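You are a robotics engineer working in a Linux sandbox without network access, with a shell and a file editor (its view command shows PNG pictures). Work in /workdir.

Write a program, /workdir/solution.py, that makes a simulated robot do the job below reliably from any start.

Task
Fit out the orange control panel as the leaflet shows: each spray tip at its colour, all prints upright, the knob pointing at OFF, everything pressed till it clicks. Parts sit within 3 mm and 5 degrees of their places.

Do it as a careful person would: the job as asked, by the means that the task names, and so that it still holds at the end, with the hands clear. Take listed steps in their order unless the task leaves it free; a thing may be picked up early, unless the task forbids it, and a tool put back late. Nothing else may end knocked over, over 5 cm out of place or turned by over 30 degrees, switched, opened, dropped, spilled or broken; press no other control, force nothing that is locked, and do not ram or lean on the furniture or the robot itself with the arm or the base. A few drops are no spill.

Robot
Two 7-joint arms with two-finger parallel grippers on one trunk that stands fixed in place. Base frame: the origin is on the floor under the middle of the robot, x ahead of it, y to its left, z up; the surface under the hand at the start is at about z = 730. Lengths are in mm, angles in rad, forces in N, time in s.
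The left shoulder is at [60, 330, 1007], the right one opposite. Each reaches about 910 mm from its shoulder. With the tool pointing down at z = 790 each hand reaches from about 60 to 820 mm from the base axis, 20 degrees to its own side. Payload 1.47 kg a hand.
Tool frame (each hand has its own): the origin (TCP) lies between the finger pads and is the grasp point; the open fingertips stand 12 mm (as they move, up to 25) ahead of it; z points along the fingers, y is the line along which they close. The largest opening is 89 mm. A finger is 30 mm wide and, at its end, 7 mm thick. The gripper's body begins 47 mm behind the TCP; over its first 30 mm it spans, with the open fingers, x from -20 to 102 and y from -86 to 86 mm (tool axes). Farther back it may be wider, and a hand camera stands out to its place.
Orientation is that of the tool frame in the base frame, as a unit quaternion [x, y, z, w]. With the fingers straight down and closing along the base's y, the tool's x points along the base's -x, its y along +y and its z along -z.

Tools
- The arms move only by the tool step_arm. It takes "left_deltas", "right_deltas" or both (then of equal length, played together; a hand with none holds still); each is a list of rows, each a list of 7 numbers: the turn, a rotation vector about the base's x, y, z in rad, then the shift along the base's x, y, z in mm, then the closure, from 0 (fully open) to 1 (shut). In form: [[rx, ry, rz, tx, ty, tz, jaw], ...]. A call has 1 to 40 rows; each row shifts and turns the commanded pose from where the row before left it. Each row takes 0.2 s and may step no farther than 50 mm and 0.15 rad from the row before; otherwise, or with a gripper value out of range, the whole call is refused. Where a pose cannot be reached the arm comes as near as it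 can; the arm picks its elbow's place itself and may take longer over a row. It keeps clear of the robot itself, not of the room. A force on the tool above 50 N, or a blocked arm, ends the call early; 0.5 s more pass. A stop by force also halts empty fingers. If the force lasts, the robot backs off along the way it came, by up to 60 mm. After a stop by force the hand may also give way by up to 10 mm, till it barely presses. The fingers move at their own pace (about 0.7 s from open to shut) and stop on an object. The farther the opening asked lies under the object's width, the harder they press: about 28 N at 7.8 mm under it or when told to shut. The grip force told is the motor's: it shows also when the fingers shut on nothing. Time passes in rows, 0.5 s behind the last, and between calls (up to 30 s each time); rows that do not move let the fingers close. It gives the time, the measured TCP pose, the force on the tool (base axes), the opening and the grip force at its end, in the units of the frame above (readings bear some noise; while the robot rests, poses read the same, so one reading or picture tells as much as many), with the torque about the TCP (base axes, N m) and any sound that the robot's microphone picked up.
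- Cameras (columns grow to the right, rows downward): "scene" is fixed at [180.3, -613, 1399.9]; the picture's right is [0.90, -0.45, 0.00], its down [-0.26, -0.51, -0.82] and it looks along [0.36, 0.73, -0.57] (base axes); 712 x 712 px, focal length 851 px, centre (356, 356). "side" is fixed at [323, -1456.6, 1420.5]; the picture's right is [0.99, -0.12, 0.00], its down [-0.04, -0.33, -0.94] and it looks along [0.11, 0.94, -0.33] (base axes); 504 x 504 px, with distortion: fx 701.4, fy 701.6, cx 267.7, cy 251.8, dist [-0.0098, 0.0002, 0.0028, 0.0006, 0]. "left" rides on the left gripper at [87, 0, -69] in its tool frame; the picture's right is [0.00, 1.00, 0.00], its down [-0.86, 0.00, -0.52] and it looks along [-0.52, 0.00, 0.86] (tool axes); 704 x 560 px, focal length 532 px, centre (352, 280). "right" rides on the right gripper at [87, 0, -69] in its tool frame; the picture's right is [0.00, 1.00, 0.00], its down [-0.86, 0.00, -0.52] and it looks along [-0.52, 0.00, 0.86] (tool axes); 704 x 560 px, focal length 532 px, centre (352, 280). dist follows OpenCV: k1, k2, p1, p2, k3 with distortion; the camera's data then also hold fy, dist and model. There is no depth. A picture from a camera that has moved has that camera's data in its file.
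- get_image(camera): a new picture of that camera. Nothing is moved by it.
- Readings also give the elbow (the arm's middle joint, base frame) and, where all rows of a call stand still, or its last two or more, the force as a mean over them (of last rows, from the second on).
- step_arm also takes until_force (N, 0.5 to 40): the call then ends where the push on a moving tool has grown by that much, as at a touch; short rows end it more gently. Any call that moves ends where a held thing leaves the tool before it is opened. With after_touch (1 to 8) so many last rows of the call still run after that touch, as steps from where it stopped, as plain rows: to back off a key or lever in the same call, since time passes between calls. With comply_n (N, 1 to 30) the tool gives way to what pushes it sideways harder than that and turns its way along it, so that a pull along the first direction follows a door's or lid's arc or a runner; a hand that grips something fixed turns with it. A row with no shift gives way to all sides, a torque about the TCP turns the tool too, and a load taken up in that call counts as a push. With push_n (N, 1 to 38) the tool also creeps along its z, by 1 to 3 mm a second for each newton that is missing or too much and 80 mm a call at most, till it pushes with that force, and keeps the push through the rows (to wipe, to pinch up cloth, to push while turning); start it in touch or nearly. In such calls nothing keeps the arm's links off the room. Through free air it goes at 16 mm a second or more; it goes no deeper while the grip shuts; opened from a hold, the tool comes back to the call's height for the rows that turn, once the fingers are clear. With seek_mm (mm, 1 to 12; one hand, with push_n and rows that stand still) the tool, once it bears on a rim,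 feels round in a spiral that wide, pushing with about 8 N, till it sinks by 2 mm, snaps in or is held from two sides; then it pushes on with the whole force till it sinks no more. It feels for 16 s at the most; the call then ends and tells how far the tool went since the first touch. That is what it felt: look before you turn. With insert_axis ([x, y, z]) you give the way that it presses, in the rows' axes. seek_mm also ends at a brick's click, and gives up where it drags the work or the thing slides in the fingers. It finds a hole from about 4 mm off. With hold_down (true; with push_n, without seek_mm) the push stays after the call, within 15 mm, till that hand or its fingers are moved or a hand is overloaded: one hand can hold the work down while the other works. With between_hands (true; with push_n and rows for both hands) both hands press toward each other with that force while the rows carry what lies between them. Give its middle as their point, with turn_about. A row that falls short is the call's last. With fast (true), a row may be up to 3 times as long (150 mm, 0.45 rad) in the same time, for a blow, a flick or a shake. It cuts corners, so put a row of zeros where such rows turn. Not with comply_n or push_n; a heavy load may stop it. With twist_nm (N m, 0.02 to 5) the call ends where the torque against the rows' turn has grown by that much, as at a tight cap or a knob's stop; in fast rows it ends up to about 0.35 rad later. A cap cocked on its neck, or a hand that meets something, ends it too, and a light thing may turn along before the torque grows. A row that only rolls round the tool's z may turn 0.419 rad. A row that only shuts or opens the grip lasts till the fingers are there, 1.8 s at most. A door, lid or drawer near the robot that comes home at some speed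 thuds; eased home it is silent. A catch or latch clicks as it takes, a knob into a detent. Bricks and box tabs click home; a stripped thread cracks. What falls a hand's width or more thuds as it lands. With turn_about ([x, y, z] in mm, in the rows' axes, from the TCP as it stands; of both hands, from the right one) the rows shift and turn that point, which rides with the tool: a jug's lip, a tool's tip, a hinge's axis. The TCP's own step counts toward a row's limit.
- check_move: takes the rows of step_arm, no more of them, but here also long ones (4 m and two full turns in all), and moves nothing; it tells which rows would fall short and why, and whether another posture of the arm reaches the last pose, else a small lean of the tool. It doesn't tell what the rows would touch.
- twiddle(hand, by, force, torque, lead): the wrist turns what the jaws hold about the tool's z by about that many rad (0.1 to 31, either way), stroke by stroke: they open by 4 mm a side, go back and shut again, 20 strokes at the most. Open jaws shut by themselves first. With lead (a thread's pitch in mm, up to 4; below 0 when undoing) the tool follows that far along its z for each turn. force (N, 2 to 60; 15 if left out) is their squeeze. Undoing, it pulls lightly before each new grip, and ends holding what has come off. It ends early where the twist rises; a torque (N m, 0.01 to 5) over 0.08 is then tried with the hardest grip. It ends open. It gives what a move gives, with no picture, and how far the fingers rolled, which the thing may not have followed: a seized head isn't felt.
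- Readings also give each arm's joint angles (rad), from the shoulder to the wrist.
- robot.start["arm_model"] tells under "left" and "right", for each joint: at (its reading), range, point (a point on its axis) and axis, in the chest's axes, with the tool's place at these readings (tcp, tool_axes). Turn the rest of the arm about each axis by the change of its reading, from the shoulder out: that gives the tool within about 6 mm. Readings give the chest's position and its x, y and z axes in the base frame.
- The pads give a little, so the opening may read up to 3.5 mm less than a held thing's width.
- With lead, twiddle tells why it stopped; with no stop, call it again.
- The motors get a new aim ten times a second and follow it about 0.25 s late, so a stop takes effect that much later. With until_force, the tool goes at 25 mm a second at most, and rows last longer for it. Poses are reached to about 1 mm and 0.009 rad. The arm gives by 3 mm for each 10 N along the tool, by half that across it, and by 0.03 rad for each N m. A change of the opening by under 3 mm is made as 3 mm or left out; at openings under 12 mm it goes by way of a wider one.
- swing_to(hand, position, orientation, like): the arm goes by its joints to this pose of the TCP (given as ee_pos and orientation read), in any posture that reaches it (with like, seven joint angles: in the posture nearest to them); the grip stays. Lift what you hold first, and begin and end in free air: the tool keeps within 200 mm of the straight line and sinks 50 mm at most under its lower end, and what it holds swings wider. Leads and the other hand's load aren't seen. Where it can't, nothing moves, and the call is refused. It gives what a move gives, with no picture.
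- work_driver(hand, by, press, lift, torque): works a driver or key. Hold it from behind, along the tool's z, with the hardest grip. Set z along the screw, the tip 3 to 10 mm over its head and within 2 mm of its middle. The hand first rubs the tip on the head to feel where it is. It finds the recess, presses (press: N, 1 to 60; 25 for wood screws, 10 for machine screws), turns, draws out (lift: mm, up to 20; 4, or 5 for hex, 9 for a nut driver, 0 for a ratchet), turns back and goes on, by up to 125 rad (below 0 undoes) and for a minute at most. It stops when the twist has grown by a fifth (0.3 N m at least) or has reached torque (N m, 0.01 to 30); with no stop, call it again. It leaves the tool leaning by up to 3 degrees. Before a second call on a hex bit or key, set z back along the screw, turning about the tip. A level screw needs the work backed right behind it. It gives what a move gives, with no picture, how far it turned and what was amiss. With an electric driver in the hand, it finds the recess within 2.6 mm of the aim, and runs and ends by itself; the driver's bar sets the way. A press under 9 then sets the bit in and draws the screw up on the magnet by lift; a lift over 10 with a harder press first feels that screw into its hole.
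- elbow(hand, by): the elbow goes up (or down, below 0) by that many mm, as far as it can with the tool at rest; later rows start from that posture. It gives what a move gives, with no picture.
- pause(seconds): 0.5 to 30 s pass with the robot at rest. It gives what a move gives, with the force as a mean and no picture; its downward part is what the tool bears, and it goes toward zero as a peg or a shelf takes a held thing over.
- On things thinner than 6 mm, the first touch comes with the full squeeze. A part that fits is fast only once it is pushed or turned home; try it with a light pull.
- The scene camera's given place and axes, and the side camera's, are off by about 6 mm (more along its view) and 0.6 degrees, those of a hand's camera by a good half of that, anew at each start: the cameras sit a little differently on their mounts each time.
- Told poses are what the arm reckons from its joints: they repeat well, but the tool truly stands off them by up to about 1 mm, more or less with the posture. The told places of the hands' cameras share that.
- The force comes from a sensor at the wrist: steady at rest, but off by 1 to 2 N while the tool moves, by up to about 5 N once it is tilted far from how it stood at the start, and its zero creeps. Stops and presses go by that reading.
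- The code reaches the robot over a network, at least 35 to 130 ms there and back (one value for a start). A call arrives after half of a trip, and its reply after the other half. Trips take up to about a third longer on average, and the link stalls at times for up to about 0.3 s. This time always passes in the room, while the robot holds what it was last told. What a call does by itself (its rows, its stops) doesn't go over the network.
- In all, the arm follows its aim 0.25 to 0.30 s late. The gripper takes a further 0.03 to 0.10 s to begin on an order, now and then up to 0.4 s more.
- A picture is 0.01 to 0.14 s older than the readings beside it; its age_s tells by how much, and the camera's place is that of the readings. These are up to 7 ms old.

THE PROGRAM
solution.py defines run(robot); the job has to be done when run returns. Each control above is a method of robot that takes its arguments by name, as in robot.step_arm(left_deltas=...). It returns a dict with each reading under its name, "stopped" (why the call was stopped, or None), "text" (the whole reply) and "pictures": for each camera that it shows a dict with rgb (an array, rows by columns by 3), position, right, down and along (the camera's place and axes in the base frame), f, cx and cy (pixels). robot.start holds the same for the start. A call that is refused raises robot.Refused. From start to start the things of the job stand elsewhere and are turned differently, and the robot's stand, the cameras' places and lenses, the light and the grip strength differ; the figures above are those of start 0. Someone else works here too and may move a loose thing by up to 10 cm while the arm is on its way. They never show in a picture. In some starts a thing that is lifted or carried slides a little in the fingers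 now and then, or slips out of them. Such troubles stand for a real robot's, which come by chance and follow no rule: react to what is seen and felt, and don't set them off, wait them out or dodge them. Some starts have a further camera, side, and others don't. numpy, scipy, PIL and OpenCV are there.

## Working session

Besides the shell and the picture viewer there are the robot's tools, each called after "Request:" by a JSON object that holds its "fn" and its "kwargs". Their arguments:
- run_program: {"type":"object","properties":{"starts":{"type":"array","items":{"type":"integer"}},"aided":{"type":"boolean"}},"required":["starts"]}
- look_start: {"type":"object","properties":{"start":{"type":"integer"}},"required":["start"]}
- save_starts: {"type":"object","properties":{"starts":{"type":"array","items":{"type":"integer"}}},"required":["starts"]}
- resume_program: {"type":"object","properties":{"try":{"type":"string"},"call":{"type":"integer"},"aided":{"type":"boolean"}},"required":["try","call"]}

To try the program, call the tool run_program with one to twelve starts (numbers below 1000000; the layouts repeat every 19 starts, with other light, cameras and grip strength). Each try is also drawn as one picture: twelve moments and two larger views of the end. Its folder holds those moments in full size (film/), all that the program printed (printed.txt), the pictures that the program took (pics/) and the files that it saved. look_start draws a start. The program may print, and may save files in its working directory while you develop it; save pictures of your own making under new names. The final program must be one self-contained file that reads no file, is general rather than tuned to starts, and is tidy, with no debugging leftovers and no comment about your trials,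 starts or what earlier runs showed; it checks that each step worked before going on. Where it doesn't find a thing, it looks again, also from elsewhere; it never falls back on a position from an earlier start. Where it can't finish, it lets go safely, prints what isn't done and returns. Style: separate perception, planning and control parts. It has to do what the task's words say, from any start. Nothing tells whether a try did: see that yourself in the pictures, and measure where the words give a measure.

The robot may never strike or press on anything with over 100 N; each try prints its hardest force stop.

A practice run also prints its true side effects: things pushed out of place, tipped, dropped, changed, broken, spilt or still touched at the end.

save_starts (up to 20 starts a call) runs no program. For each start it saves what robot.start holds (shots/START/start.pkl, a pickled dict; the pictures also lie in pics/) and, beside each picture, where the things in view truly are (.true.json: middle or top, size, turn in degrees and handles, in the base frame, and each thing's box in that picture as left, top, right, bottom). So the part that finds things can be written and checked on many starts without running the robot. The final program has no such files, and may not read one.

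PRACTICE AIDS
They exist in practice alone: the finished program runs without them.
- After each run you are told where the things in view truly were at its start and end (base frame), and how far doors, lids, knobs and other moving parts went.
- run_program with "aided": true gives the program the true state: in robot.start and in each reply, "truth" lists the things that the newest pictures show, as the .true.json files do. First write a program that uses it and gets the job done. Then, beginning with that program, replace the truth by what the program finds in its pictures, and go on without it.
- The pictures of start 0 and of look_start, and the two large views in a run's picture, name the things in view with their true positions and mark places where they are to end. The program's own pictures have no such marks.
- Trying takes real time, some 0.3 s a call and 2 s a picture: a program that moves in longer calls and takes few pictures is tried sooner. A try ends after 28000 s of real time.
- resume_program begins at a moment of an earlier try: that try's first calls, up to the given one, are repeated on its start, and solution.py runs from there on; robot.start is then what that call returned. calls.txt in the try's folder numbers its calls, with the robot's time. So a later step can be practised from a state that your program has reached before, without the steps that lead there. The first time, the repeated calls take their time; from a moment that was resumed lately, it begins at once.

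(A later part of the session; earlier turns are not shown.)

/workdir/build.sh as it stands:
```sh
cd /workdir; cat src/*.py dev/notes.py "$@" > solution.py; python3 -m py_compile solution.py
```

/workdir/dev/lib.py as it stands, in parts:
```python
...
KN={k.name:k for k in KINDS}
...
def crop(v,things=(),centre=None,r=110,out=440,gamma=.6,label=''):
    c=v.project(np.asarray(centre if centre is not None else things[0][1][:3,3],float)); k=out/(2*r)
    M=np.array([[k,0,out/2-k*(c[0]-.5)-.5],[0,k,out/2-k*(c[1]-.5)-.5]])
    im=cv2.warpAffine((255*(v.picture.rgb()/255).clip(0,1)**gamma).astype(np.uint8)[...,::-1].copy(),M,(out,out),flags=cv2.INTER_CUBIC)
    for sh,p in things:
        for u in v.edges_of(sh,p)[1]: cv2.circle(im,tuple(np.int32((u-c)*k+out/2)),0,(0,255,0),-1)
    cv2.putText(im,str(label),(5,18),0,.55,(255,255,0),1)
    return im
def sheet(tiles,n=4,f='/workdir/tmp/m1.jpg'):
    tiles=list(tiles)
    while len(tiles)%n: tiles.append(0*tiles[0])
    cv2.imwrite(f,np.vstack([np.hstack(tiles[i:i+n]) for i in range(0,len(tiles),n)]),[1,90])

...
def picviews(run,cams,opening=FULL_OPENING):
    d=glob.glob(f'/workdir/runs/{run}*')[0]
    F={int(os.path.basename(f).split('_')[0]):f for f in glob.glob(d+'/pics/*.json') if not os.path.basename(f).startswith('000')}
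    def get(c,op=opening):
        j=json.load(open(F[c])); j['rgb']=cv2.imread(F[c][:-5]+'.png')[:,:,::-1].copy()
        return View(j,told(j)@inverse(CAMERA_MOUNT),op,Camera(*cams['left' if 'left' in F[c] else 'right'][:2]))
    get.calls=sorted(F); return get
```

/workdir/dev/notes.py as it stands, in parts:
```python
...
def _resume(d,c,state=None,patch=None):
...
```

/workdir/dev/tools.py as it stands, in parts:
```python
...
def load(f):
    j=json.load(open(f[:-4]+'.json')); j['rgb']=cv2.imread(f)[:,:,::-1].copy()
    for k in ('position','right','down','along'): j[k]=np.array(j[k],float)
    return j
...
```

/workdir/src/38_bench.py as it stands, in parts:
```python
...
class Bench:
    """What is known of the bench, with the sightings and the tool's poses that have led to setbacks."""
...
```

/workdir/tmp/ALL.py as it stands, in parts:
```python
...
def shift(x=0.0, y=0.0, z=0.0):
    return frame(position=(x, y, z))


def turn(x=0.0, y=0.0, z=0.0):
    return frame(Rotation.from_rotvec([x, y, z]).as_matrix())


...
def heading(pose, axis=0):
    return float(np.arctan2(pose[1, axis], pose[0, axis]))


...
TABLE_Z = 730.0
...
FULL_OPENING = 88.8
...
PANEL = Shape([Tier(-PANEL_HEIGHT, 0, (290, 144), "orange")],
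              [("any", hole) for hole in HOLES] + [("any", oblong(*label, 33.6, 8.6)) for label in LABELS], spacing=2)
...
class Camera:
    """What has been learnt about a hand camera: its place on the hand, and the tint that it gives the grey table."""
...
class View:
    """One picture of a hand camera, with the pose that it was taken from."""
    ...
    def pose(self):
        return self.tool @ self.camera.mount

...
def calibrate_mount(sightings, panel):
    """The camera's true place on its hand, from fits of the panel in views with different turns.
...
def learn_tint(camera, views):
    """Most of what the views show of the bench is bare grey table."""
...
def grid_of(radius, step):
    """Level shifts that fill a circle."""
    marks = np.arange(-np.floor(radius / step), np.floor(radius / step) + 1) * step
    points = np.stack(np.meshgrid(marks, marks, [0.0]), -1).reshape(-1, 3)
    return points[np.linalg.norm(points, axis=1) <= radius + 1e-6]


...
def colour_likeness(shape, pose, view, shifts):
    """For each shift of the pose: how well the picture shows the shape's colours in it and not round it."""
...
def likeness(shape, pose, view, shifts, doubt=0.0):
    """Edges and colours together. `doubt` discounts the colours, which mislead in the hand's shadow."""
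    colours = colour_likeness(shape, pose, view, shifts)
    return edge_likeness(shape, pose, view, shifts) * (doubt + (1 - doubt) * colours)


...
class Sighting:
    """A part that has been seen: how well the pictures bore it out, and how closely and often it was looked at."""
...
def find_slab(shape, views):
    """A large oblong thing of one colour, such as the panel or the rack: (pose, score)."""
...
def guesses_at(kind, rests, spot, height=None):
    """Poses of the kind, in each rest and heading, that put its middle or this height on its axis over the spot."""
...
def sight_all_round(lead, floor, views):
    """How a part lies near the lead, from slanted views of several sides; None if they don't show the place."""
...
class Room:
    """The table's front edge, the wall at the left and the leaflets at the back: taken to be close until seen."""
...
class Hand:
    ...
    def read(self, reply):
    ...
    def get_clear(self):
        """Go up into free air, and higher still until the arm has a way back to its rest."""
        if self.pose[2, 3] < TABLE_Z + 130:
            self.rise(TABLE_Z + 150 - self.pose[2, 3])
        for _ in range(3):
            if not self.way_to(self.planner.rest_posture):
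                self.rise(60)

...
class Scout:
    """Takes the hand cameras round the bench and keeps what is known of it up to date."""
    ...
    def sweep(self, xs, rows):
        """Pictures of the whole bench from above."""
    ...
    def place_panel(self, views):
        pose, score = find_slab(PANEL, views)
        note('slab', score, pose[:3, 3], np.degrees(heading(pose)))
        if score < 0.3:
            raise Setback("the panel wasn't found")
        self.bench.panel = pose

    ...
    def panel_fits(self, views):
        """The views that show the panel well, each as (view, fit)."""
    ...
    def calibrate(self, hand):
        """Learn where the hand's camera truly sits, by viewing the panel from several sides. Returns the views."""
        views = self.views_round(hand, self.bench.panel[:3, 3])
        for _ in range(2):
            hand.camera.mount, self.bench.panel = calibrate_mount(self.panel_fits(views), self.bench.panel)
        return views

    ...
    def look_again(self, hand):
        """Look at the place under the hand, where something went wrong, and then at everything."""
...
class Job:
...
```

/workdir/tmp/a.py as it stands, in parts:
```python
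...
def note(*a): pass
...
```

```bash
cd /workdir && grep -h "inspect" runs/0[23]*/notes.txt | awk '{print}' | cut -c1-140 | sort -k3,3 -k4,4 | awk 'NR<=140' ; sed -n '1243,1257p' runs/040_start106/calls.txt | tr '\n' ';'; sed -n '334,350p' runs/040_start107/calls.txt | tr '\n' ';'
```

```text
100 inspect black tip 0.22 [550.4 -146.3 740.5] 5 0.19 [550.3 -145.9 740.6] up73
101 inspect black tip 0.22 [549.5 -146.2 740.4] 5 0.20 [549.7 -144.8 747.9] up167
101 inspect black tip 0.41 [486.9 -124.6 741.3] 5 0.41 [487.6 -124.4 740.6] up90
1036 inspect black tip 0.34 [664.8 1.2 775.1] 3 0.34 [663.5 0.2 777.3] up98
1042 inspect black tip 0.45 [591.2 -117.8 741.1] 5 0.45 [591.0 -117.7 740.9] up90
1053 inspect black tip 0.20 [553.3 -265.9 741.0] 5 0.21 [547.3 -266.6 746.5] up180
1066 inspect black tip 0.17 [709.4 -188.5 740.9] 4 0.16 [711.1 -188.8 740.9] up90
1069 inspect black tip 0.47 [684.8 -156.7 740.8] 4 0.44 [684.8 -156.7 741.3] up90
1078 inspect black tip 0.38 [584.7 -56.1 741.0] 4 0.42 [583.8 -56.3 740.9] up90
108 inspect black tip 0.21 [706.6 -187.5 741.0] 4 0.17 [709.4 -187.4 740.9] up90
108 inspect black tip 0.29 [602.1 -54.5 740.4] 4 0.37 [593.9 -54.5 741.0] up90
108 inspect black tip 0.42 [613.3 -375.9 740.3] 5 0.12 [610.0 -366.8 740.3] up74
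1092 inspect black tip 0.16 [685.3 272.6 741.0] 4 0.08 [689.6 287.4 774.6] up105
110 inspect black tip 0.39 [605.0 -89.5 740.7] 4 0.48 [605.8 -88.6 740.1] up91
1102 inspect black tip 0.15 [685.4 24.2 740.9] 3 0.20 [683.7 29.9 774.1] up73
1104 inspect black tip 0.41 [345.7 54.5 741.3] 5 0.45 [345.5 54.6 741.5] up90
111 inspect black tip 0.18 [548.8 -191.1 740.6] 5 0.20 [553.1 -198.3 746.5] up180
111 inspect black tip 0.20 [544.1 -190.2 740.6] 5 0.20 [547.1 -197.6 740.5] up73
111 inspect black tip 0.41 [566.3 -93.0 741.4] 5 0.44 [565.9 -94.3 741.1] up90
113 inspect black tip 0.20 [548.2 -197.9 740.4] 5 0.20 [552.8 -196.4 746.4] up180
113 inspect black tip 0.21 [598.9 -198.9 746.5] 5 0.19 [591.4 -196.0 740.4] up73
115 inspect black tip 0.28 [379.5 -21.6 740.9] 5 0.01 [383.0 -10.7 747.9] up145
116 inspect black tip 0.19 [617.7 -137.3 741.0] 5 0.17 [623.2 -146.3 741.0] up90
117 inspect black tip 0.20 [610.9 -145.1 740.3] 5 0.14 [620.3 -145.3 740.9] up90
117 inspect black tip 0.27 [656.9 -264.6 746.5] 5 0.23 [655.1 -267.4 746.5] up0
123 inspect black tip 0.37 [593.8 -52.4 741.0] 4 0.37 [593.6 -53.0 741.0] up90
124 inspect black tip 0.20 [541.0 -198.0 746.5] 5 0.20 [541.4 -194.8 740.8] up73
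124 inspect black tip 0.20 [547.8 -195.1 740.3] 5 0.18 [551.2 -198.2 746.6] up180
1253 inspect black tip 0.67 [594.4 -50.8 746.9] 4 0.60 [594.5 -50.9 746.4] up180
133 inspect black tip 0.27 [545.6 -263.4 746.5] 5 0.21 [547.5 -266.5 746.4] up180
140 inspect black tip 0.20 [610.1 -207.0 741.0] 5 0.16 [615.7 -211.5 741.0] up90
142 inspect black tip 0.21 [545.3 -190.2 740.4] 5 0.20 [549.2 -196.2 740.6] up73
78 inspect black tip 0.40 [581.4 -53.2 741.4] 4 0.41 [581.1 -53.8 741.2] up90
78 inspect black tip 0.45 [579.8 -52.8 741.7] 4 0.43 [580.1 -53.5 741.2] up90
79 inspect black tip 0.33 [633.2 -118.1 740.8] 4 0.39 [633.4 -117.8 740.9] up90
79 inspect black tip 0.35 [633.2 -117.6 741.3] 4 0.38 [633.5 -117.3 741.0] up90
79 inspect black tip 0.35 [634.2 -118.3 740.7] 4 0.43 [634.2 -117.5 741.5] up91
79 inspect black tip 0.41 [580.9 -54.9 741.0] 4 0.37 [581.6 -54.3 740.7] up90
81 inspect black tip 0.43 [487.0 -124.3 741.6] 5 0.45 [487.4 -124.4 740.7] up90
82 inspect black tip 0.35 [590.7 -117.7 741.7] 5 0.39 [590.6 -117.9 740.9] up90
82 inspect black tip 0.40 [521.2 0.8 741.4] 5 0.44 [520.8 1.1 741.2] up89
82 inspect black tip 0.40 [590.6 -117.3 740.9] 5 0.40 [590.5 -117.8 741.3] up90
82 inspect black tip 0.42 [590.9 -118.0 741.4] 5 0.43 [591.0 -117.7 741.0] up90
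83 inspect black tip 0.39 [521.2 1.2 741.6] 5 0.41 [521.2 1.6 741.1] up90
83 inspect black tip 0.42 [567.2 -151.9 741.2] 5 0.44 [567.2 -151.7 741.4] up90
84 inspect black tip 0.39 [520.8 1.5 741.5] 5 0.42 [521.3 2.0 741.6] up89
92 inspect black tip 0.21 [673.3 -196.2 741.0] 4 0.16 [678.2 -199.0 740.9] up90
94 inspect black tip 0.41 [580.3 -54.7 741.4] 4 0.42 [581.6 -54.1 741.2] up90
95 inspect black tip 0.21 [707.7 -188.1 740.9] 4 0.17 [707.7 -187.9 741.7] up86
95 inspect black tip 0.22 [706.7 -187.6 740.9] 4 0.18 [708.5 -187.7 740.9] up90
95 inspect black tip 0.33 [593.2 -53.2 741.0] 4 0.35 [593.4 -53.7 740.7] up90
96 inspect black tip 0.30 [375.9 17.1 741.0] 5 0.01 [378.6 10.5 740.3] up73
96 inspect black tip 0.31 [425.8 85.2 741.0] 5 0.10 [427.4 87.1 746.4] up180
97 inspect black tip 0.31 [375.6 15.1 741.0] 5 0.03 [386.4 6.3 740.3] up73
517 inspect gauge 0.70 [333.1 -164.8 754.0] 5 0.68 [333.4 -162.9 753.4] up75
578 inspect gauge 0.73 [416.1 56.6 743.4] 5 0.69 [416.0 56.7 744.0] up0
695 inspect gauge 0.73 [411.3 40.8 743.5] 5 0.49 [410.8 41.2 742.9] up180
831 inspect gauge 0.76 [470.0 -1.7 743.2] 5 0.77 [469.8 -1.7 744.4] up0
575 inspect gauge 0.79 [332.2 250.8 743.5] 5 0.82 [332.0 250.5 743.3] up0
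1017 inspect gauge 0.83 [622.5 201.8 743.6] 5 0.83 [622.9 202.1 743.1] up0
1060 inspect green tip 0.52 [484.1 -402.7 741.5] 5 0.51 [484.3 -402.4 741.7] up90
1071 inspect green tip 0.17 [708.6 119.5 740.9] 3 0.26 [699.8 122.3 744.6] up93
1152 inspect green tip 0.33 [588.0 270.1 740.3] 5 0.03 [596.1 265.0 779.9] up114
1169 inspect green tip 0.48 [484.8 -402.7 741.5] 5 0.52 [484.4 -402.5 741.8] up90
1180 inspect green tip 0.17 [708.8 122.5 740.8] 3 0.21 [703.3 132.0 741.0] up90
1265 inspect green tip 0.47 [412.1 19.7 741.1] 5 0.57 [411.6 20.1 741.1] up89
2305 inspect green tip 0.14 [810.7 87.5 741.0] 3 0.24 [791.5 88.1 747.2] up41
2381 inspect green tip 0.17 [794.4 91.2 740.3] 3 0.13 [782.5 92.3 782.5] up125
2511 inspect green tip 0.17 [794.6 91.0 740.4] 3 0.16 [794.3 94.9 780.8] up116
2576 inspect green tip 0.12 [770.4 95.1 775.0] 3 0.12 [780.1 85.3 782.2] up152
2710 inspect green tip 0.12 [767.6 95.6 773.4] 3 0.15 [775.6 93.2 774.9] up73
436 inspect green tip 0.56 [768.4 181.6 741.3] 3 0.50 [768.7 180.3 741.0] up90
78 inspect green tip 0.36 [815.5 -126.9 741.0] 4 0.51 [814.4 -126.7 740.9] up90
80 inspect green tip 0.40 [743.0 -81.7 741.1] 4 0.51 [743.0 -81.1 741.0] up90
80 inspect green tip 0.41 [702.6 186.4 740.3] 4 0.17 [710.2 182.8 774.3] up85
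81 inspect green tip 0.39 [722.6 -39.8 741.1] 4 0.47 [722.5 -39.4 740.7] up90
81 inspect green tip 0.39 [744.1 -80.9 741.3] 4 0.47 [745.4 -80.8 740.9] up90
81 inspect green tip 0.40 [766.8 -36.5 740.2] 4 0.57 [764.5 -36.8 742.3] up65
81 inspect green tip 0.42 [746.7 -124.9 741.0] 4 0.51 [746.5 -124.6 741.2] up90
81 inspect green tip 0.46 [765.8 -36.6 740.3] 4 0.50 [764.5 -36.6 741.4] up66
81 inspect green tip 0.47 [766.6 -37.6 740.6] 4 0.48 [766.8 -36.5 740.5] up73
908 inspect green tip 0.61 [740.6 -248.1 746.4] 3 0.59 [740.8 -247.9 746.0] up179
94 inspect green tip 0.40 [723.1 -42.3 740.8] 4 0.47 [722.1 -39.3 740.4] up90
96 inspect green tip 0.36 [763.7 -36.4 740.4] 4 0.53 [763.7 -36.5 742.3] up67
96 inspect green tip 0.43 [746.4 -124.6 741.0] 4 0.57 [746.6 -123.6 741.3] up89
279 inspect grommet 0.11 [680.3 -154.5 741.6] 4 0.13 [680.1 -170.0 743.1] up90
520 inspect grommet 0.17 [594.2 40.0 737.4] 5 0.17 [592.9 34.5 737.5] up0
295 inspect grommet 0.21 [626.4 -427.0 741.5] 5 0.34 [646.4 -431.5 742.3] up103
265 inspect grommet 0.24 [766.8 273.2 737.5] 3 0.35 [765.4 269.4 743.1] up90
437 inspect grommet 0.24 [755.4 109.8 771.8] 4 0.38 [755.5 109.4 771.1] up0
754 inspect grommet 0.29 [766.2 273.0 743.5] 3 0.39 [766.3 273.8 743.0] up90
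174 inspect grommet 0.44 [564.2 170.3 772.6] 5 0.42 [564.4 170.3 772.5] up0
190 inspect grommet 0.44 [765.5 269.0 742.8] 3 0.35 [765.3 269.6 743.2] up90
363 inspect grommet 0.56 [703.6 205.6 737.1] 4 0.55 [703.6 205.2 738.0] up180
560 inspect grommet 0.60 [722.3 116.8 737.7] 3 0.69 [722.3 116.7 738.0] up0
443 inspect grommet 0.61 [438.1 389.0 736.7] 2 0.68 [439.1 388.7 737.6] up180
358 inspect grommet 0.66 [456.7 458.1 738.0] 2 0.63 [456.3 458.3 737.6] up0
159 inspect grommet 0.67 [506.6 319.9 738.2] 4 0.64 [506.6 319.7 737.6] up0
334 inspect grommet 0.68 [585.3 376.0 737.6] 3 0.69 [585.3 376.2 737.4] up0
381 inspect grommet 0.68 [758.3 164.5 738.5] 3 0.64 [758.3 163.8 737.0] up0
215 inspect grommet 0.70 [555.1 345.3 738.0] 4 0.68 [555.0 345.6 737.6] up0
535 inspect grommet 0.70 [364.4 115.4 737.3] 5 0.73 [364.3 115.5 737.3] up0
402 inspect grommet 0.71 [252.8 270.9 738.1] 4 0.66 [252.4 271.0 737.7] up0
148 inspect grommet 0.72 [668.3 374.7 737.7] 3 0.69 [667.9 374.7 737.9] up0
317 inspect grommet 0.74 [700.0 307.4 737.7] 3 0.71 [699.6 307.7 737.4] up0
501 inspect grommet 0.74 [799.2 343.0 737.7] 2 0.68 [798.8 343.3 737.3] up0
190 inspect grommet 0.75 [713.3 300.3 737.7] 3 0.70 [713.0 300.5 738.0] up0
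148 inspect grommet 0.76 [546.7 440.5 737.9] 3 0.72 [547.0 440.3 737.6] up0
225 inspect grommet 0.79 [436.1 213.7 737.4] 5 0.69 [436.5 213.4 738.0] up180
212 inspect grommet 0.82 [372.3 125.0 738.3] 5 0.64 [372.5 125.4 738.0] up0
108 inspect indicator 0.38 [584.5 416.8 740.9] 3 0.59 [585.9 418.9 741.3] up90
82 inspect indicator 0.38 [519.8 304.9 741.0] 5 0.58 [518.2 303.4 741.2] up90
83 inspect indicator 0.38 [520.6 304.6 741.0] 5 0.57 [518.4 303.0 741.1] up90
77 inspect indicator 0.39 [605.1 492.5 741.0] 2 0.60 [606.9 493.5 740.8] up90
97 inspect indicator 0.40 [603.7 -59.0 741.2] 4 0.41 [602.0 -58.5 741.0] up90
80 inspect indicator 0.42 [697.9 427.3 741.0] 3 0.49 [698.8 427.5 741.2] up90
80 inspect indicator 0.43 [594.2 344.4 740.7] 4 0.58 [594.5 343.0 741.3] up90
80 inspect indicator 0.45 [698.1 429.5 741.0] 3 0.54 [698.3 429.3 741.2] up90
610 inspect indicator 0.47 [585.7 188.6 741.1] 5 0.55 [586.1 188.6 741.2] up75
1227 inspect indicator 0.52 [435.1 326.9 740.7] 4 0.59 [435.4 327.0 740.8] up75
1317 inspect indicator 0.52 [435.2 326.6 740.7] 4 0.57 [435.2 326.6 740.7] up75
700 inspect indicator 0.53 [586.0 188.2 741.2] 5 0.54 [586.2 188.7 741.3] up75
723 inspect indicator 0.58 [304.5 373.4 740.9] 3 0.52 [304.6 373.7 741.3] up75
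605 inspect indicator 0.59 [409.7 364.1 741.7] 3 0.60 [409.3 364.0 741.4] up75
584 inspect indicator 0.60 [483.4 539.5 741.4] 2 0.61 [483.4 540.1 740.8] up90
606 inspect indicator 0.63 [480.5 260.9 741.2] 5 0.64 [480.6 260.7 741.2] up75
739 inspect indicator 0.67 [379.8 95.2 741.0] 5 0.62 [380.4 95.7 741.1] up75
587 inspect indicator 0.68 [609.4 488.1 740.9] 2 0.71 [609.4 487.8 740.8] up75
1326 inspect knob 0.51 [510.2 -30.1 739.8] 5 0.56 [510.1 -29.9 740.0] up0
1033 inspect knob 0.54 [550.5 211.4 739.1] 5 0.59 [550.9 211.8 739.0] up0
744 inspect knob 0.55 [507.3 86.6 740.1] 5 0.63 [507.6 86.8 739.9] up0
479 inspect meter 0.30 [529.9 -140.9 742.2] 5 0.37 [530.3 -141.1 742.4] up80
493 inspect meter 0.58 [749.5 -184.8 743.2] 3 0.56 [749.6 -185.0 743.1] up1
712 inspect meter 0.61 [389.7 282.8 743.1] 5 0.58 [389.9 282.6 743.8] up180
424 inspect meter 0.68 [518.9 99.1 742.3] 5 0.64 [518.7 99.4 742.4] up80
1034 inspect red tip 0.62 [420.3 42.2 741.2] 5 0.59 [420.0 43.2 741.0] up90
1067 inspect red tip 0.59 [657.0 -117.2 741.0] 4 0.56 [656.7 -117.1 741.2] up90
1164 inspect red tip 0.58 [654.8 -118.1 741.1] 4 0.58 [654.5 -117.9 741.2] up90
77 inspect red tip 0.42 [742.2 -131.5 740.9] 4 0.53 [741.6 -131.5 741.1] up90
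78 inspect red tip 0.41 [741.9 -132.0 741.1] 4 0.49 [742.4 -130.8 740.3] up90
1243 2119.2 s step_arm;1244 2119.3 s get_image;1245 2122.3 s swing_to;1246 2123.4 s step_arm;1247 2123.5 s get_image;1248 2127.8 s swing_to;1249 2128.9 s step_arm;1250 2129.0 s get_image;1251 2132.0 s swing_to;1252 2133.1 s step_arm;1253 2133.2 s get_image;1254 2135.1 s swing_to;1255 2136.1 s step_arm;1256 2136.2 s get_image;1257 2156.9 s swing_to;334 558.4 s step_arm;335 560.5 s swing_to;336 561.5 s step_arm;337 561.6 s get_image;338 563.7 s swing_to;339 564.7 s step_arm;340 564.8 s get_image;341 566.2 s swing_to;342 567.2 s step_arm;343 567.3 s get_image;344 573.9 s swing_to;345 574.9 s step_arm;346 575.0 s get_image;347 576.2 s swing_to;348 577.3 s step_arm;349 577.4 s get_image;350 579.0 s swing_to;
```

```bash
cd /workdir && cat src/33_mosaic.py src/60_control.py
```

```text
def learn_tint(camera, views):
    """Most of what the views show of the bench is bare grey table."""
    points = MAP_POINTS[::3, ::3].reshape(-1, 3)
    points = points[(points[:, 0] > 240) & (points[:, 0] < 720) & (points[:, 1] < 450)]
    tones = []
    for view in views:
        pixels = view.project(points)
        tones.append(tones_of(sample(view.picture.rgb(), pixels[None])[0, view.shows(pixels)]))
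    tints = np.vstack(tones)[:, 1:]
    tint = np.median(tints[np.abs(tints).max(1) < 0.35], 0)
    camera.tint[1:] = np.median(tints[np.linalg.norm(tints - tint, axis=1) < 0.08], 0)


MAP_STEP = 2.0
MAP_X, MAP_Y = np.arange(170, 920, MAP_STEP), np.arange(-440, 680, MAP_STEP)
MAP_POINTS = np.stack(np.meshgrid(MAP_X, MAP_Y, [TABLE_Z], indexing="ij"), -1)[:, :, 0]


def top_view(views, layer, height=0.0):
    """A map of the bench at a height, averaged from each view's layer; steep views count most."""
    points = MAP_POINTS + (0, 0, height)
    total, weights = 0.0, 1e-6
    for view in views:
        pixels = view.project(points)
        weight = view.shows(pixels) * unit(view.pose[:3, 3] - points)[..., 2] ** 6
        total = total + (sample(np.float32(layer(view)), pixels).T * weight.T).T
        weights = weights + weight
    return (total.T / weights.T).T


def colour_layer(name):
    return lambda view: view.picture.colour(name) / np.float32(255)
# =============================================================================
# Control
# =============================================================================


class Setback(Exception):
    """A step did not work; the job looks again and retries."""


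class NoWay(Setback):
    """An arm can't get to a pose."""


TROUBLES = (Setback, ValueError, cv2.error)


class Hand:
    """One arm with its gripper and camera."""

    def __init__(self, robot, name, room):
        self.robot, self.name = robot, name
        self.kin = Kinematics(robot.start["arm_model"][name], np.array(robot.start["chest position"], float))
        self.planner = ArmPlanner(self.kin, room)
        self.camera = Camera()
        self.other = None
        self.load = None
        self.closure = 0.0
        self.clicks = 0
        self.read(robot.start)
        self.aim = self.pose.copy()

    def read(self, reply):
        def reading(key):
            return np.array(reply[f"{self.name}_{key}"], float)
        self.pose = frame(Rotation.from_quat(reading("orientation")).as_matrix(), reading("ee_pos"))
        self.joints = reading("joint angles")
        self.force = reading("mean force" if f"{self.name}_mean force" in reply else "wrist_force")
        self.opening = float(reading("opening"))
        self.squeeze = float(reading("gripper_force"))
        self.stopped = reply.get("stopped")
        self.fell_short = "out of reach" in reply["text"]
        heard = str(reply.get("heard"))
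        self.clicks += heard.count("snap") + heard.count("click") - heard.count("pop")

    @property
    def has_grip(self):
        return self.squeeze > 3

    def check_load(self):
        if self.load and not self.has_grip:
            kind, self.load = self.load.kind, None
            raise Setback(f"the {kind.name} slipped out of the fingers")

    def step(self, rows, **options):
        try:
            self.read(self.robot.step_arm(**{f"{self.name}_deltas": rows}, **options))
        except self.robot.Refused as refusal:
            self.aim = self.pose.copy()
            raise Setback(f"a move of the {self.name} hand was refused") from refusal
        if self.stopped or self.fell_short or "push_n" in options:
            self.aim = self.pose.copy()
        self.check_load()

    def rows_to(self, goal, pace):
        spin, way = turn_between(self.aim, goal), goal[:3, 3] - self.aim[:3, 3]
        count = int(np.clip(np.ceil(max(np.linalg.norm(way) / pace, np.linalg.norm(spin) / 0.12)), 1, 38))
        return [[*(spin / count).tolist(), *(way / count).tolist(), self.closure]] * count

    def still(self, count=1):
        return [[0.0] * 6 + [self.closure]] * count

    def line(self, goal, pace=30.0, until_force=None):
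        """Go straight to the goal; False if something stopped the hand on the way."""
        rows = self.rows_to(goal, pace)
        self.aim = goal.copy()
        if until_force:
            self.step(rows, until_force=until_force)
        else:
            self.step(rows + self.still())
        return not self.stopped

    def settle(self, goal, tolerance=0.4, tries=5):
        """Take out what is left between the fingertips and their goal, a little at a time."""
        tips = (0, 0, 25)
        for _ in range(tries):
            miss, spin = carry(goal, tips) - carry(self.pose, tips), turn_between(self.pose, goal)
            if np.linalg.norm(miss * (1, 1, 0.5)) < tolerance and np.linalg.norm(spin) < 0.012:
                break
            self.line(nudged(self.aim, np.r_[0.7 * miss, spin * (np.linalg.norm(spin) > 0.008)]))

    def lower_to(self, goal):
        if not self.line(goal, pace=5.0, until_force=6) and self.pose[2, 3] > goal[2, 3] + 1.5:
            note('met', twist_between(goal, self.pose), self.force)
            raise Setback(f"the {self.name} hand met something on its way down")
        if np.linalg.norm(goal[:3, 3] - self.pose[:3, 3]) > 6:
            raise Setback(f"the {self.name} hand fell short")

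    def feel_down(self, depth, force):
        """Go down until something is touched, by `depth` at most."""
        self.line(moved(self.aim, -depth * UP), pace=1.0, until_force=force)

    def inward(self, pose):
        """The level direction from a pose to the shoulder."""
        return unit((self.kin.shoulder - pose[:3, 3]) * (1, 1, 0))

    def push(self, force, over=None, **options):
        """Push down.

        As the arm gives, it drags the work outward and cocks it. With a point to stay `over`, the tool goes back
        there and leans its push toward the shoulder.
        """
        axis, rows = -UP, self.still(3)
        if over is not None:
            axis = unit(0.27 * self.inward(self.pose) - UP)
            rows[0] = [0.0, 0.0, 0.0, *(over - self.pose[:3, 3])[:2].clip(-2, 2).tolist(), 0.0, self.closure]
        self.step(rows, push_n=force, insert_axis=axis.tolist(), **options)

    def ease_off(self):
        self.rise(0.6 * max(self.force[2], 0))

    def rise(self, height):
        goal = moved(self.aim, height * UP)
        if not self.line(goal):
            self.line(goal)
        self.aim = self.pose.copy()

    def pull_free(self, height):
        """Lift what has just been gripped; False if it is stuck."""
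        goal = moved(self.aim, height * UP)
        return any(self.line(goal, pace=5.0, until_force=4) for _ in range(2))

    def rest(self):
        self.step(self.still(2))

    def set_opening(self, opening):
        self.closure = float(np.clip(1 - (opening - 0.5) / FULL_OPENING, 0, 1)) if opening > 0 else 1.0
        self.step(self.still(2))

    def let_go(self, opening):
        self.load = None
        self.set_opening(opening)

    def leave_below(self):
        """Set what the hand holds, if anything, on whatever lies under it."""
        if self.load:
            self.line(moved(self.aim, (TABLE_Z - self.pose[2, 3]) * UP), pace=5.0, until_force=3)
            self.let_go(self.opening + 10)
            self.get_clear()

    def look(self):
        self.rest()
        return View(self.robot.get_image(camera=self.name)["pictures"][self.name], self.pose, self.opening, self.camera)

    def way_to(self, posture):
        return self.planner.route(self.joints, posture, self.other.planner.outline(self.other.joints))

    def swing_leg(self, posture, goal=None, halvings=3):
        """One swing; where the robot refuses it, the same way in halves."""
        goal = self.kin.pose_at(posture) if goal is None else goal
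        try:
            self.read(self.robot.swing_to(hand=self.name, position=goal[:3, 3].tolist(), like=posture.tolist(),
                                          orientation=Rotation.from_matrix(goal[:3, :3]).as_quat().tolist()))
        except self.robot.Refused as refusal:
            note('refused', halvings, str(refusal), str(self.joints.round(2)), str(posture.round(2)))
            if not halvings:
                raise NoWay(f"the {self.name} arm can't swing there") from refusal
            self.swing_leg((self.joints + posture) / 2, None, halvings - 1)
            self.swing_leg(posture, goal, halvings - 1)
        self.aim = self.pose.copy()
        self.check_load()
        if self.stopped:
            raise Setback(f"the {self.name} arm was stopped on its way")

    def swing(self, goal, posture):
        """Go by the joints to a pose in free air, if need be by way of the arm's rest."""
        route = self.way_to(posture)
        if route is None and posture is not self.planner.rest_posture:
            self.park()
            route = self.way_to(posture)
        if route is None:
            raise NoWay(f"the {self.name} arm has no clear way")
        for stop in route[:-1]:
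            self.swing_leg(stop)
        self.swing_leg(posture, goal)

    def get_clear(self):
        """Go up into free air, and higher still until the arm has a way back to its rest."""
        if self.pose[2, 3] < TABLE_Z + 130:
            self.rise(TABLE_Z + 150 - self.pose[2, 3])
        for _ in range(3):
            if not self.way_to(self.planner.rest_posture):
                self.rise(60)

    def raise_elbow(self):
        """An elbow that is folded inward goes up, once the wrist has been rolled away from its limit."""
        if abs(self.joints[2]) > 1.5:
            roll = self.joints - [0, 0, 0, 0, 0, 0, 1.3 * np.sign(self.joints[6])]
            self.line(self.kin.pose_at(roll))
            self.read(self.robot.elbow(hand=self.name, by=200))
            upright = np.r_[self.joints[0] + self.joints[2], 0, 0, self.joints[3:]]
            self.swing(self.kin.pose_at(upright), upright)

    @property
    def is_parked(self):
        return np.linalg.norm(self.planner.rest_pose[:3, 3] - self.pose[:3, 3]) < 20

    def park(self):
        if not self.is_parked:
            self.swing(self.planner.rest_pose, self.planner.rest_posture)

    def take_over(self):
        self.other.park()
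```

```bash
cd /workdir && grep -n "class Clutter" src/*.py && sed -n '/class Clutter/,/^def /p' $(grep -l "class Clutter" src/*.py) | head -120; grep -n "def \|^class " src/30_views.py src/32_calib.py src/35_prints.py | cut -c1-150
```

```text
src/35_prints.py:53:class Clutter:
class Clutter:
    """Whatever else stands on the bench: the space through which no view shows the bare table."""

    LAYERS = np.arange(2.0, 100.0, 4.0)
    TALLEST = 70.0

    def __init__(self, views, known, open_table):
        bare, other = (np.zeros((len(self.LAYERS), *open_table.shape), np.uint8) for _ in range(2))
        for view in views:
            pixels = view.project(MAP_POINTS)
            seen = view.without(known, margin=6).shows(pixels) & open_table
            table, tape = (sample(view.picture.colour(name), pixels) > 100 for name in ("table", "yellow"))
            is_bare = table & (np.abs(sample(view.picture.shades()[0], pixels)) < 0.22) | ndimage.binary_dilation(tape)
            is_bare = ndimage.binary_opening(is_bare | ~seen, iterations=2, border_value=1)
            eye = view.pose[:3, 3]
            for layer, height in enumerate(self.LAYERS[self.LAYERS < self.TALLEST]):
                shrink = 1 - height / (eye[2] - TABLE_Z)
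                warp = np.c_[shrink * np.eye(2), (1 - shrink) * (eye - MAP_POINTS[0, 0])[1::-1] / MAP_STEP]
                for votes, where in ((bare, seen & is_bare), (other, seen & ~is_bare)):
                    votes[layer] += cv2.warpAffine(np.uint8(where), warp, where.shape[::-1], flags=cv2.INTER_NEAREST)
        filled = np.logical_and.accumulate(other > 4 * bare, 0)
        filled &= ndimage.binary_opening(filled[3], np.ones((3, 3)))
        filled |= ndimage.binary_closing(filled, np.ones((1, 9, 9)))
        self.gaps = self.gaps_round(filled)

    @classmethod
    def gaps_round(cls, filled):
        """How far each cell is from a filled one, in thirds of a mm."""
        level = [cv2.distanceTransform(np.uint8(~layer), cv2.DIST_L2, 0).clip(0, 100) for layer in filled]
        level = [(MAP_STEP * cells) ** 2 for cells in level]
        gaps = np.zeros(filled.shape, np.uint8)
        for layer, height in enumerate(cls.LAYERS):
            squares = reduce(np.minimum, (square + int(height - z) ** 2 for square, z in zip(level, cls.LAYERS)))
            gaps[layer] = np.round(3 * np.sqrt(squares)).clip(0, 255)
        return gaps

    def distance(self, points):
        cells = (points - MAP_POINTS[0, 0] - (0, 0, self.LAYERS[0])) / (MAP_STEP, MAP_STEP, 4.0)
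        cells = np.moveaxis(cells, -1, 0)[[2, 0, 1]]
        return ndimage.map_coordinates(self.gaps, cells, output=float, order=1, mode="nearest") / 3 - 1

src/30_views.py:6:def sample(image, pixels):
src/30_views.py:13:def soft_step(value, width):
src/30_views.py:17:def tones_of(rgb):
src/30_views.py:23:class Camera:
src/30_views.py:29:class Picture:
src/30_views.py:35:    def __init__(self, raw, in_sight, tint, pixels_per_mm):
src/30_views.py:39:    def rgb(self):
src/30_views.py:42:    def tones(self):
src/30_views.py:46:    def table_lightness(self):
src/30_views.py:56:    def shades(self):
src/30_views.py:62:    def share_of(self, name):
src/30_views.py:81:    def colour(self, name):
src/30_views.py:86:    def grain(self):
src/30_views.py:97:class View:
src/30_views.py:100:    def __init__(self, shot, tool, opening, camera):
src/30_views.py:108:    def pose(self):
src/30_views.py:111:    def pixels_of(self, local):
src/30_views.py:114:    def project(self, points):
src/30_views.py:117:    def rays(self, pixels):
src/30_views.py:120:    def beside_fingers(self, opening):
src/30_views.py:131:    def without(self, things, margin=3):
src/30_views.py:142:    def shows(self, pixels, with_blanks=False):
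src/30_views.py:147:    def edges_of(self, shape, pose):
src/30_views.py:155:    def nearest_edges(self, pixels, normals, reach):
src/30_views.py:173:def nudged(pose, twist):
src/30_views.py:178:def twist_between(start, end):
src/30_views.py:183:class Fit:
src/30_views.py:191:def edge_equations(shape, pose, view, reach):
src/30_views.py:204:def fit_edges(shape, pose, views, freedom, reaches=(4, 3, 2, 1.5), axes=np.eye(3)):
src/32_calib.py:3:def calibrate_mount(sightings, panel):
src/32_calib.py:18:    def unpack(x):
src/32_calib.py:21:    def misses(x):
src/35_prints.py:3:def fit_print(kind, pose, view):
src/35_prints.py:11:    def detail(image, size):
src/35_prints.py:22:    def matches(angles, size):
src/35_prints.py:42:def read_labels(panel, views):
src/35_prints.py:53:class Clutter:
src/35_prints.py:59:    def __init__(self, views, known, open_table):
src/35_prints.py:79:    def gaps_round(cls, filled):
src/35_prints.py:89:    def distance(self, points):
```

```bash
cd /workdir && python3 - <<'E'
for r,a,b in (('040_start106',1185,1215),('040_start107',315,340)):
    print(r,''.join(l.strip()+'; ' for l in open(f'runs/{r}/calls.txt') if a<=int(l.split()[0])<=b))
E
cat src/20_things.py | sed -n '1,400p' | grep -n "GROMMET\|def \|class \|TIPS" | cut -c1-170
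```

```text
040_start106 1185 2016.3 s step_arm; 1186 2017.8 s step_arm; 1187 2019.7 s swing_to; 1188 2021.3 s swing_to; 1189 2023.5 s swing_to; 1190 2024.9 s swing_to; 1191 2027.2 s swing_to; 1192 2029.7 s step_arm; 1193 2033.9 s swing_to; 1194 2034.9 s step_arm; 1195 2035.0 s get_image; 1196 2041.0 s swing_to; 1197 2042.0 s step_arm; 1198 2042.1 s get_image; 1199 2046.3 s swing_to; 1200 2047.4 s step_arm; 1201 2047.5 s get_image; 1202 2048.6 s step_arm; 1203 2053.6 s swing_to; 1204 2054.6 s step_arm; 1205 2054.7 s get_image; 1206 2056.8 s swing_to; 1207 2057.8 s step_arm; 1208 2057.9 s get_image; 1209 2059.3 s swing_to; 1210 2060.4 s step_arm; 1211 2060.5 s get_image; 1212 2067.1 s swing_to; 1213 2068.1 s step_arm; 1214 2068.2 s get_image; 1215 2069.5 s swing_to; 
040_start107 315 536.8 s swing_to; 316 537.8 s step_arm; 317 537.9 s get_image; 318 539.6 s swing_to; 319 540.6 s step_arm; 320 540.7 s get_image; 321 542.1 s swing_to; 322 543.2 s step_arm; 323 543.2 s get_image; 324 544.6 s swing_to; 325 545.6 s step_arm; 326 545.7 s get_image; 327 551.8 s swing_to; 328 552.8 s step_arm; 329 552.9 s get_image; 330 554.8 s swing_to; 331 555.8 s step_arm; 332 555.9 s get_image; 333 557.4 s swing_to; 334 558.4 s step_arm; 335 560.5 s swing_to; 336 561.5 s step_arm; 337 561.6 s get_image; 338 563.7 s swing_to; 339 564.7 s step_arm; 340 564.8 s get_image; 
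8:def circle(x, y, radius):
13:def oblong(x, y, width, height):
17:def along_polygon(corners, spacing):
29:class Tier:
45:    def is_round(self):
48:    def outline(self, inset=0.0):
52:    def rims(self):
61:    def first_hit(self, eye, rays):
63:        def slab(axis, low, high):
67:        def tube(radius):
85:class Shape:
88:    def __init__(self, tiers, patches=(), spacing=1.2, relief=0.0):
105:    def cast(self, eye, rays):
117:    def edges(self, eye):
138:class Squashed:
141:    def __init__(self, shape, factor):
144:    def edges(self, eye):
149:class Assembly:
152:    def __init__(self, pieces):
155:    def edges(self, eye):
187:class Kind:
202:    def has_print(self):
206:    def entry(self):
211:    def well_in(self):
216:    def standing(self):
220:    def inverted(self):
224:    def lying(self):
231:    def propped(self):
240:    def usual_rests(self):
244:    def all_rests(self):
248:def strokes(width, *lines):
257:def letter_o(x, y, radius):
261:def letter_f(x, y):
265:def dial():
278:GROMMET = Kind("grommet",
301:TIPS = {colour: Kind(f"{colour} tip",
306:KINDS = [GROMMET, METER, GAUGE, ROCKER, INDICATOR, KNOB, *TIPS.values()]
```

```bash
cd /workdir && python3 - <<'E'
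import json,glob,os
for r,a,b in (('040_start106',1236,1265),('040_start107',325,360)):
    G=[int(l.split()[0]) for l in open(f'runs/{r}/calls.txt') if 'get_image' in l]
    F=sorted(int(os.path.basename(f).split('_')[0]) for f in glob.glob(f'runs/{r}/pics/*.json') if not os.path.basename(f).startswith('000'))
    print(len(G),len(F),[(f,g) for f,g in zip(F,G) if a<=f<=b])
print(''.join(l.strip()+'; ' for l in open(f'runs/040_start107/calls.txt') if 288<=int(l.split()[0])<=315))
E
cat > dev/cross.py <<'E'

def _cross(d,state,call,panel,homes,last):
    def patch(job):
        b=job.bench; b.panel=shift(panel[0],panel[1],b.panel[2,3])@turn(z=np.radians(panel[2]))@turn(z=np.pi*round((heading(b.panel)-np.radians(panel[2]))/np.pi))
        for k,s in enumerate(b.seats): s.filled=s.home=k in homes
        spot=job.hands[last].pose.copy(); note('spot',spot[:3,3])
        for h in job.hands.values(): h.camera=Camera(); h.closure=0.0
        job.hands[last].get_clear()
        views=job.scout.sweep(*Scout.FIRST_SWEEP); job.scout.place_panel(views)
        for n in ('left','right'): job.scout.calibrate(job.hands[n])
        b.loose=[p for p in b.loose if any(s.kind is p.kind and not s.filled for s in b.seats) and p.kind.name not in LOST]
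        job.scout.look_again(job.hands[last])
    _resume(d,call,state,patch)
Job.recover=_rec
E
cat > dev/exp.py <<'E'
LOST=['green tip']
_cross('036_start87',1025,1191,(629,136,-94),set(range(15))-{12},'right')
E
sh build.sh dev/cross.py dev/exp.py; grep -n "== " runs/036_start88/notes.txt | head -8
```

```text
478 478 [(1238, 1176), (1241, 1179), (1257, 1195), (1260, 1198), (1263, 1201)]
412 412 [(331, 293), (334, 296), (350, 310), (353, 313), (357, 317), (360, 320)]
288 492.6 s step_arm; 289 494.4 s step_arm; 290 496.9 s step_arm; 291 499.3 s swing_to; 292 501.2 s step_arm; 293 501.3 s get_image; 294 505.1 s step_arm; 295 506.1 s step_arm; 296 506.2 s get_image; 297 507.9 s step_arm; 298 509.1 s step_arm; 299 510.2 s step_arm; 300 511.2 s step_arm; 301 512.8 s step_arm; 302 514.0 s step_arm; 303 515.1 s step_arm; 304 516.5 s step_arm; 305 517.9 s step_arm; 306 519.7 s swing_to; 307 521.3 s step_arm; 308 525.8 s swing_to; 309 526.8 s step_arm; 310 526.9 s get_image; 311 532.5 s swing_to; 312 533.6 s step_arm; 313 533.6 s get_image; 314 534.7 s step_arm; 315 536.8 s swing_to; 
11:110 == grommet [468.6 153.1 737.6] up0 [('left', 0, (1.2))]
31:169 == grommet [525.9 283.6 737.6] up0 [('left', 0, (1.2))]
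51:222 == grommet [693.4 408.7 737.0] up0 [('left', 12, (1.4))]
71:276 == grommet [783.8 267.0 737.1] up0 [('left', 12, (1.4))]
91:328 == grommet [706.0 492.7 737.3] up0 [('left', -24, (1.9))]
112:389 == meter [440.0 65.3 746.2] up0 [('left', 0, (1.2))]
132:442 == gauge [444.0 -45.8 745.4] up1 [('left', 0, (1.2))]
134:447 == gauge [445.5 -45.4 745.6] up0 [('left', 0, (1.2))]
```

Request:
{"fn": "resume_program", "kwargs": {"try": "040_start106", "call": 1191}}

```text
start 106: the program crashed; ended at 2023 s after 0 calls; force stops 0; side effects: none; picture: runs/041_start106/film.png
truly, at the start (base frame, mm): control panel middle [626.0, 131.0, 753.0], turned -93.0 degrees; grommet middle [457.0, 296.0, 737.0], turned 156.0 degrees; red spray tip middle [629.0, -85.0, 750.0], turned -90.0 degrees; grommet middle [742.0, 120.0, 737.0], turned -168.0 degrees; yellow spray tip middle [436.0, -146.0, 741.0], turned 24.0 degrees; grommet middle [386.0, 132.0, 737.0], turned 72.0 degrees; green spray tip middle [744.0, -127.0, 741.0], turned 133.0 degrees; grommet middle [346.0, 185.0, 737.0], turned -124.0 degrees; white spray tip middle [467.0, -10.0, 741.0], turned -172.0 degrees; grommet middle [671.0, 333.0, 737.0], turned -125.0 degrees; black spray tip middle [581.0, -54.0, 741.0], turned -23.0 degrees; pressure gauge middle [446.0, 58.0, 743.0], turned -66.0 degrees; hour meter middle [373.0, -3.0, 742.0], turned -86.0 degrees; blue indicator middle [550.0, 322.0, 741.0], turned 171.0 degrees; rocker unit middle [746.0, 42.0, 744.0], turned -112.0 degrees; soap knob middle [459.0, 143.0, 739.0], turned 99.0 degrees
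truly, at the end (base frame, mm): control panel middle [627.0, 136.0, 753.0], turned -93.0 degrees; grommet middle [665.0, 82.0, 765.0], turned -146.0 degrees; red spray tip middle [680.0, 237.0, 789.0], turned 144.0 degrees; grommet middle [662.0, 30.0, 765.0], turned 57.0 degrees; yellow spray tip middle [654.0, 197.0, 777.0], turned -100.0 degrees; grommet middle [672.0, 238.0, 765.0], turned -171.0 degrees; green spray tip middle [337.0, 86.0, 741.0], turned 91.0 degrees; grommet middle [667.0, 134.0, 765.0], turned -122.0 degrees; white spray tip middle [190.0, 20.0, 741.0], turned 48.0 degrees; grommet middle [670.0, 186.0, 765.0], turned 148.0 degrees; black spray tip middle [423.0, 274.0, 741.0], turned 180.0 degrees; pressure gauge middle [447.0, 56.0, 743.0], turned -62.0 degrees; hour meter middle [595.0, 172.0, 769.0], turned -93.0 degrees; blue indicator middle [416.0, -216.0, 741.0], turned -88.0 degrees; rocker unit middle [591.0, 75.0, 771.0], turned -93.0 degrees; soap knob middle [588.0, 27.0, 774.0], turned -93.0 degrees
Traceback (most recent call last):
  File "solution.py", line 2738, in <module>
    Job.recover=_rec
                ^^^^
NameError: name '_rec' is not defined
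```

```bash
cd /workdir && sed -i '/Job.recover=_rec$/d' dev/cross.py && cat > /tmp/a.py <<'E'
exec(open('/workdir/dev/lib.py').read())
def calibrated(run,first,panelviews,panel):
    cams={h:(Camera().mount,Camera().tint) for h in ('left','right')}
    get=picviews(run,cams)
    C={h:Camera() for h in cams}
    d=glob.glob(f'/workdir/runs/{run}*')[0]
    side={int(os.path.basename(f).split('_')[0]):('left' if 'left' in f else 'right') for f in glob.glob(d+'/pics/*.json')}
    def view(c):
        v=get(c); return View(dict(json.load(open(glob.glob(d+'/pics/%03d_*.json'%c)[0])),rgb=cv2.imread(glob.glob(d+'/pics/%03d_*.png'%c)[0])[:,:,::-1].copy()),v.tool,FULL_OPENING,C[side[c]])
    V=[view(c) for c in get.calls[:12]]
    for h in C: learn_tint(C[h],[v for v in V if v.camera is C[h]])
    b=Bench(Room()); b.panel=find_slab(PANEL,V)[0]
    sc=Scout({},b)
    W=[view(c) for c in get.calls[12:22]]
    for h in ('left','right'):
        own=[v for v in W if v.camera is C[h]]
        for _ in range(2): C[h].mount,b.panel=calibrate_mount(sc.panel_fits(own),b.panel)
    return view,b,V,W,get.calls
E
cat > /tmp/b.py <<'E'
exec(open('/tmp/a.py').read())
view,b,V,W,calls=calibrated('040_start106',0,0,0)
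print(calls[:24],b.panel[:3,3])
k=KN['green tip']
for cs in ((1324,1327,1330,1333,1336),(1429,1432,1435,1438,1441)):
    vs=[view(c) for c in cs]
    lead=Sighting(k,guesses_at(k,k.lying,(451,-317,TABLE_Z))[0],0.3)
    s=sight_all_round(lead,TABLE_Z,vs); print(s.score,s.middle,s.pose[:3,2],[round(float(likeness(k.shape,s.pose,v,grid_of(.7,.7)).max()),2) for v in vs],[round(float(colour_likeness(k.shape,s.pose,v,grid_of(.7,.7)).max()),2) for v in vs])
sheet([crop(v,[(k.shape,s.pose)],r=50,out=300) for v in vs],5)
E
python3 /tmp/b.py
```

```text
[6, 10, 13, 17, 21, 24, 30, 34, 37, 41, 44, 48, 55, 58, 62, 66, 69, 76, 80, 85, 89, 92, 96, 99] [626.81 130.21 764.  ]
0.5887289001230102 [ 450.46 -317.31  742.02] [0.71 0.71 0.01] [0.61, 0.52, 0.58, 0.63, 0.67] [0.99, 0.99, 0.96, 0.99, 0.94]
0.5920522750627844 [ 450.34 -317.1   741.85] [0.7  0.71 0.01] [0.62, 0.53, 0.55, 0.63, 0.71] [0.99, 0.99, 0.95, 1.0, 0.93]
```

```bash
cd /workdir && python3 - <<'E'
import json,glob,os
for r in ('040_start106',):
    F=sorted((int(os.path.basename(f).split('_')[0]),f) for f in glob.glob(f'runs/{r}/pics/*.json') if not os.path.basename(f).startswith('000'))
    s=''
    for c,f in F:
        j=json.load(open(f)); p=j['position']; a=j['along']; t=(740-p[2])/a[2]
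        if 1500<c<1850 and not 335<t<345: s+=f"{c}{os.path.basename(f).split('_')[1][0]}({p[0]+t*a[0]:.0f},{p[1]+t*a[1]:.0f},{t:.0f}) "
    print(s)
E
```

```text
1507l(641,136,318) 1510l(629,145,317) 1513l(629,118,321) 1516l(617,144,288) 1519l(609,125,294) 1523l(697,176,292) 1526l(696,178,292) 1529l(696,175,292) 1574l(641,135,318) 1577l(629,145,317) 1580l(628,118,321) 1583l(616,143,289) 1586l(609,124,294) 1590l(697,176,292) 1593l(695,176,292) 1596l(695,174,292) 1640l(642,135,319) 1643l(628,144,317) 1646l(628,118,321) 1649l(617,142,289) 1653l(608,124,295) 1657l(697,176,292) 1660l(695,177,292) 1663l(695,174,291) 1707l(640,136,319) 1710l(629,145,317) 1713l(627,117,322) 1716l(616,142,290) 1719l(606,123,296) 1723l(695,176,292) 1726l(695,177,291) 1729l(695,174,292) 1774l(642,135,319) 1777l(629,145,318) 1780l(628,117,321) 1783l(616,143,290) 1786l(608,123,295) 1790l(700,277,292) 1793l(700,279,292) 1796l(700,276,293) 1799l(698,279,263) 1803l(699,135,293) 1806l(697,136,293) 1809l(697,133,293) 1812l(696,136,262) 1817r(452,-317,290) 1820r(452,-317,291) 1823r(452,-317,290) 1826r(452,-318,260) 1829r(451,-318,261) 
```

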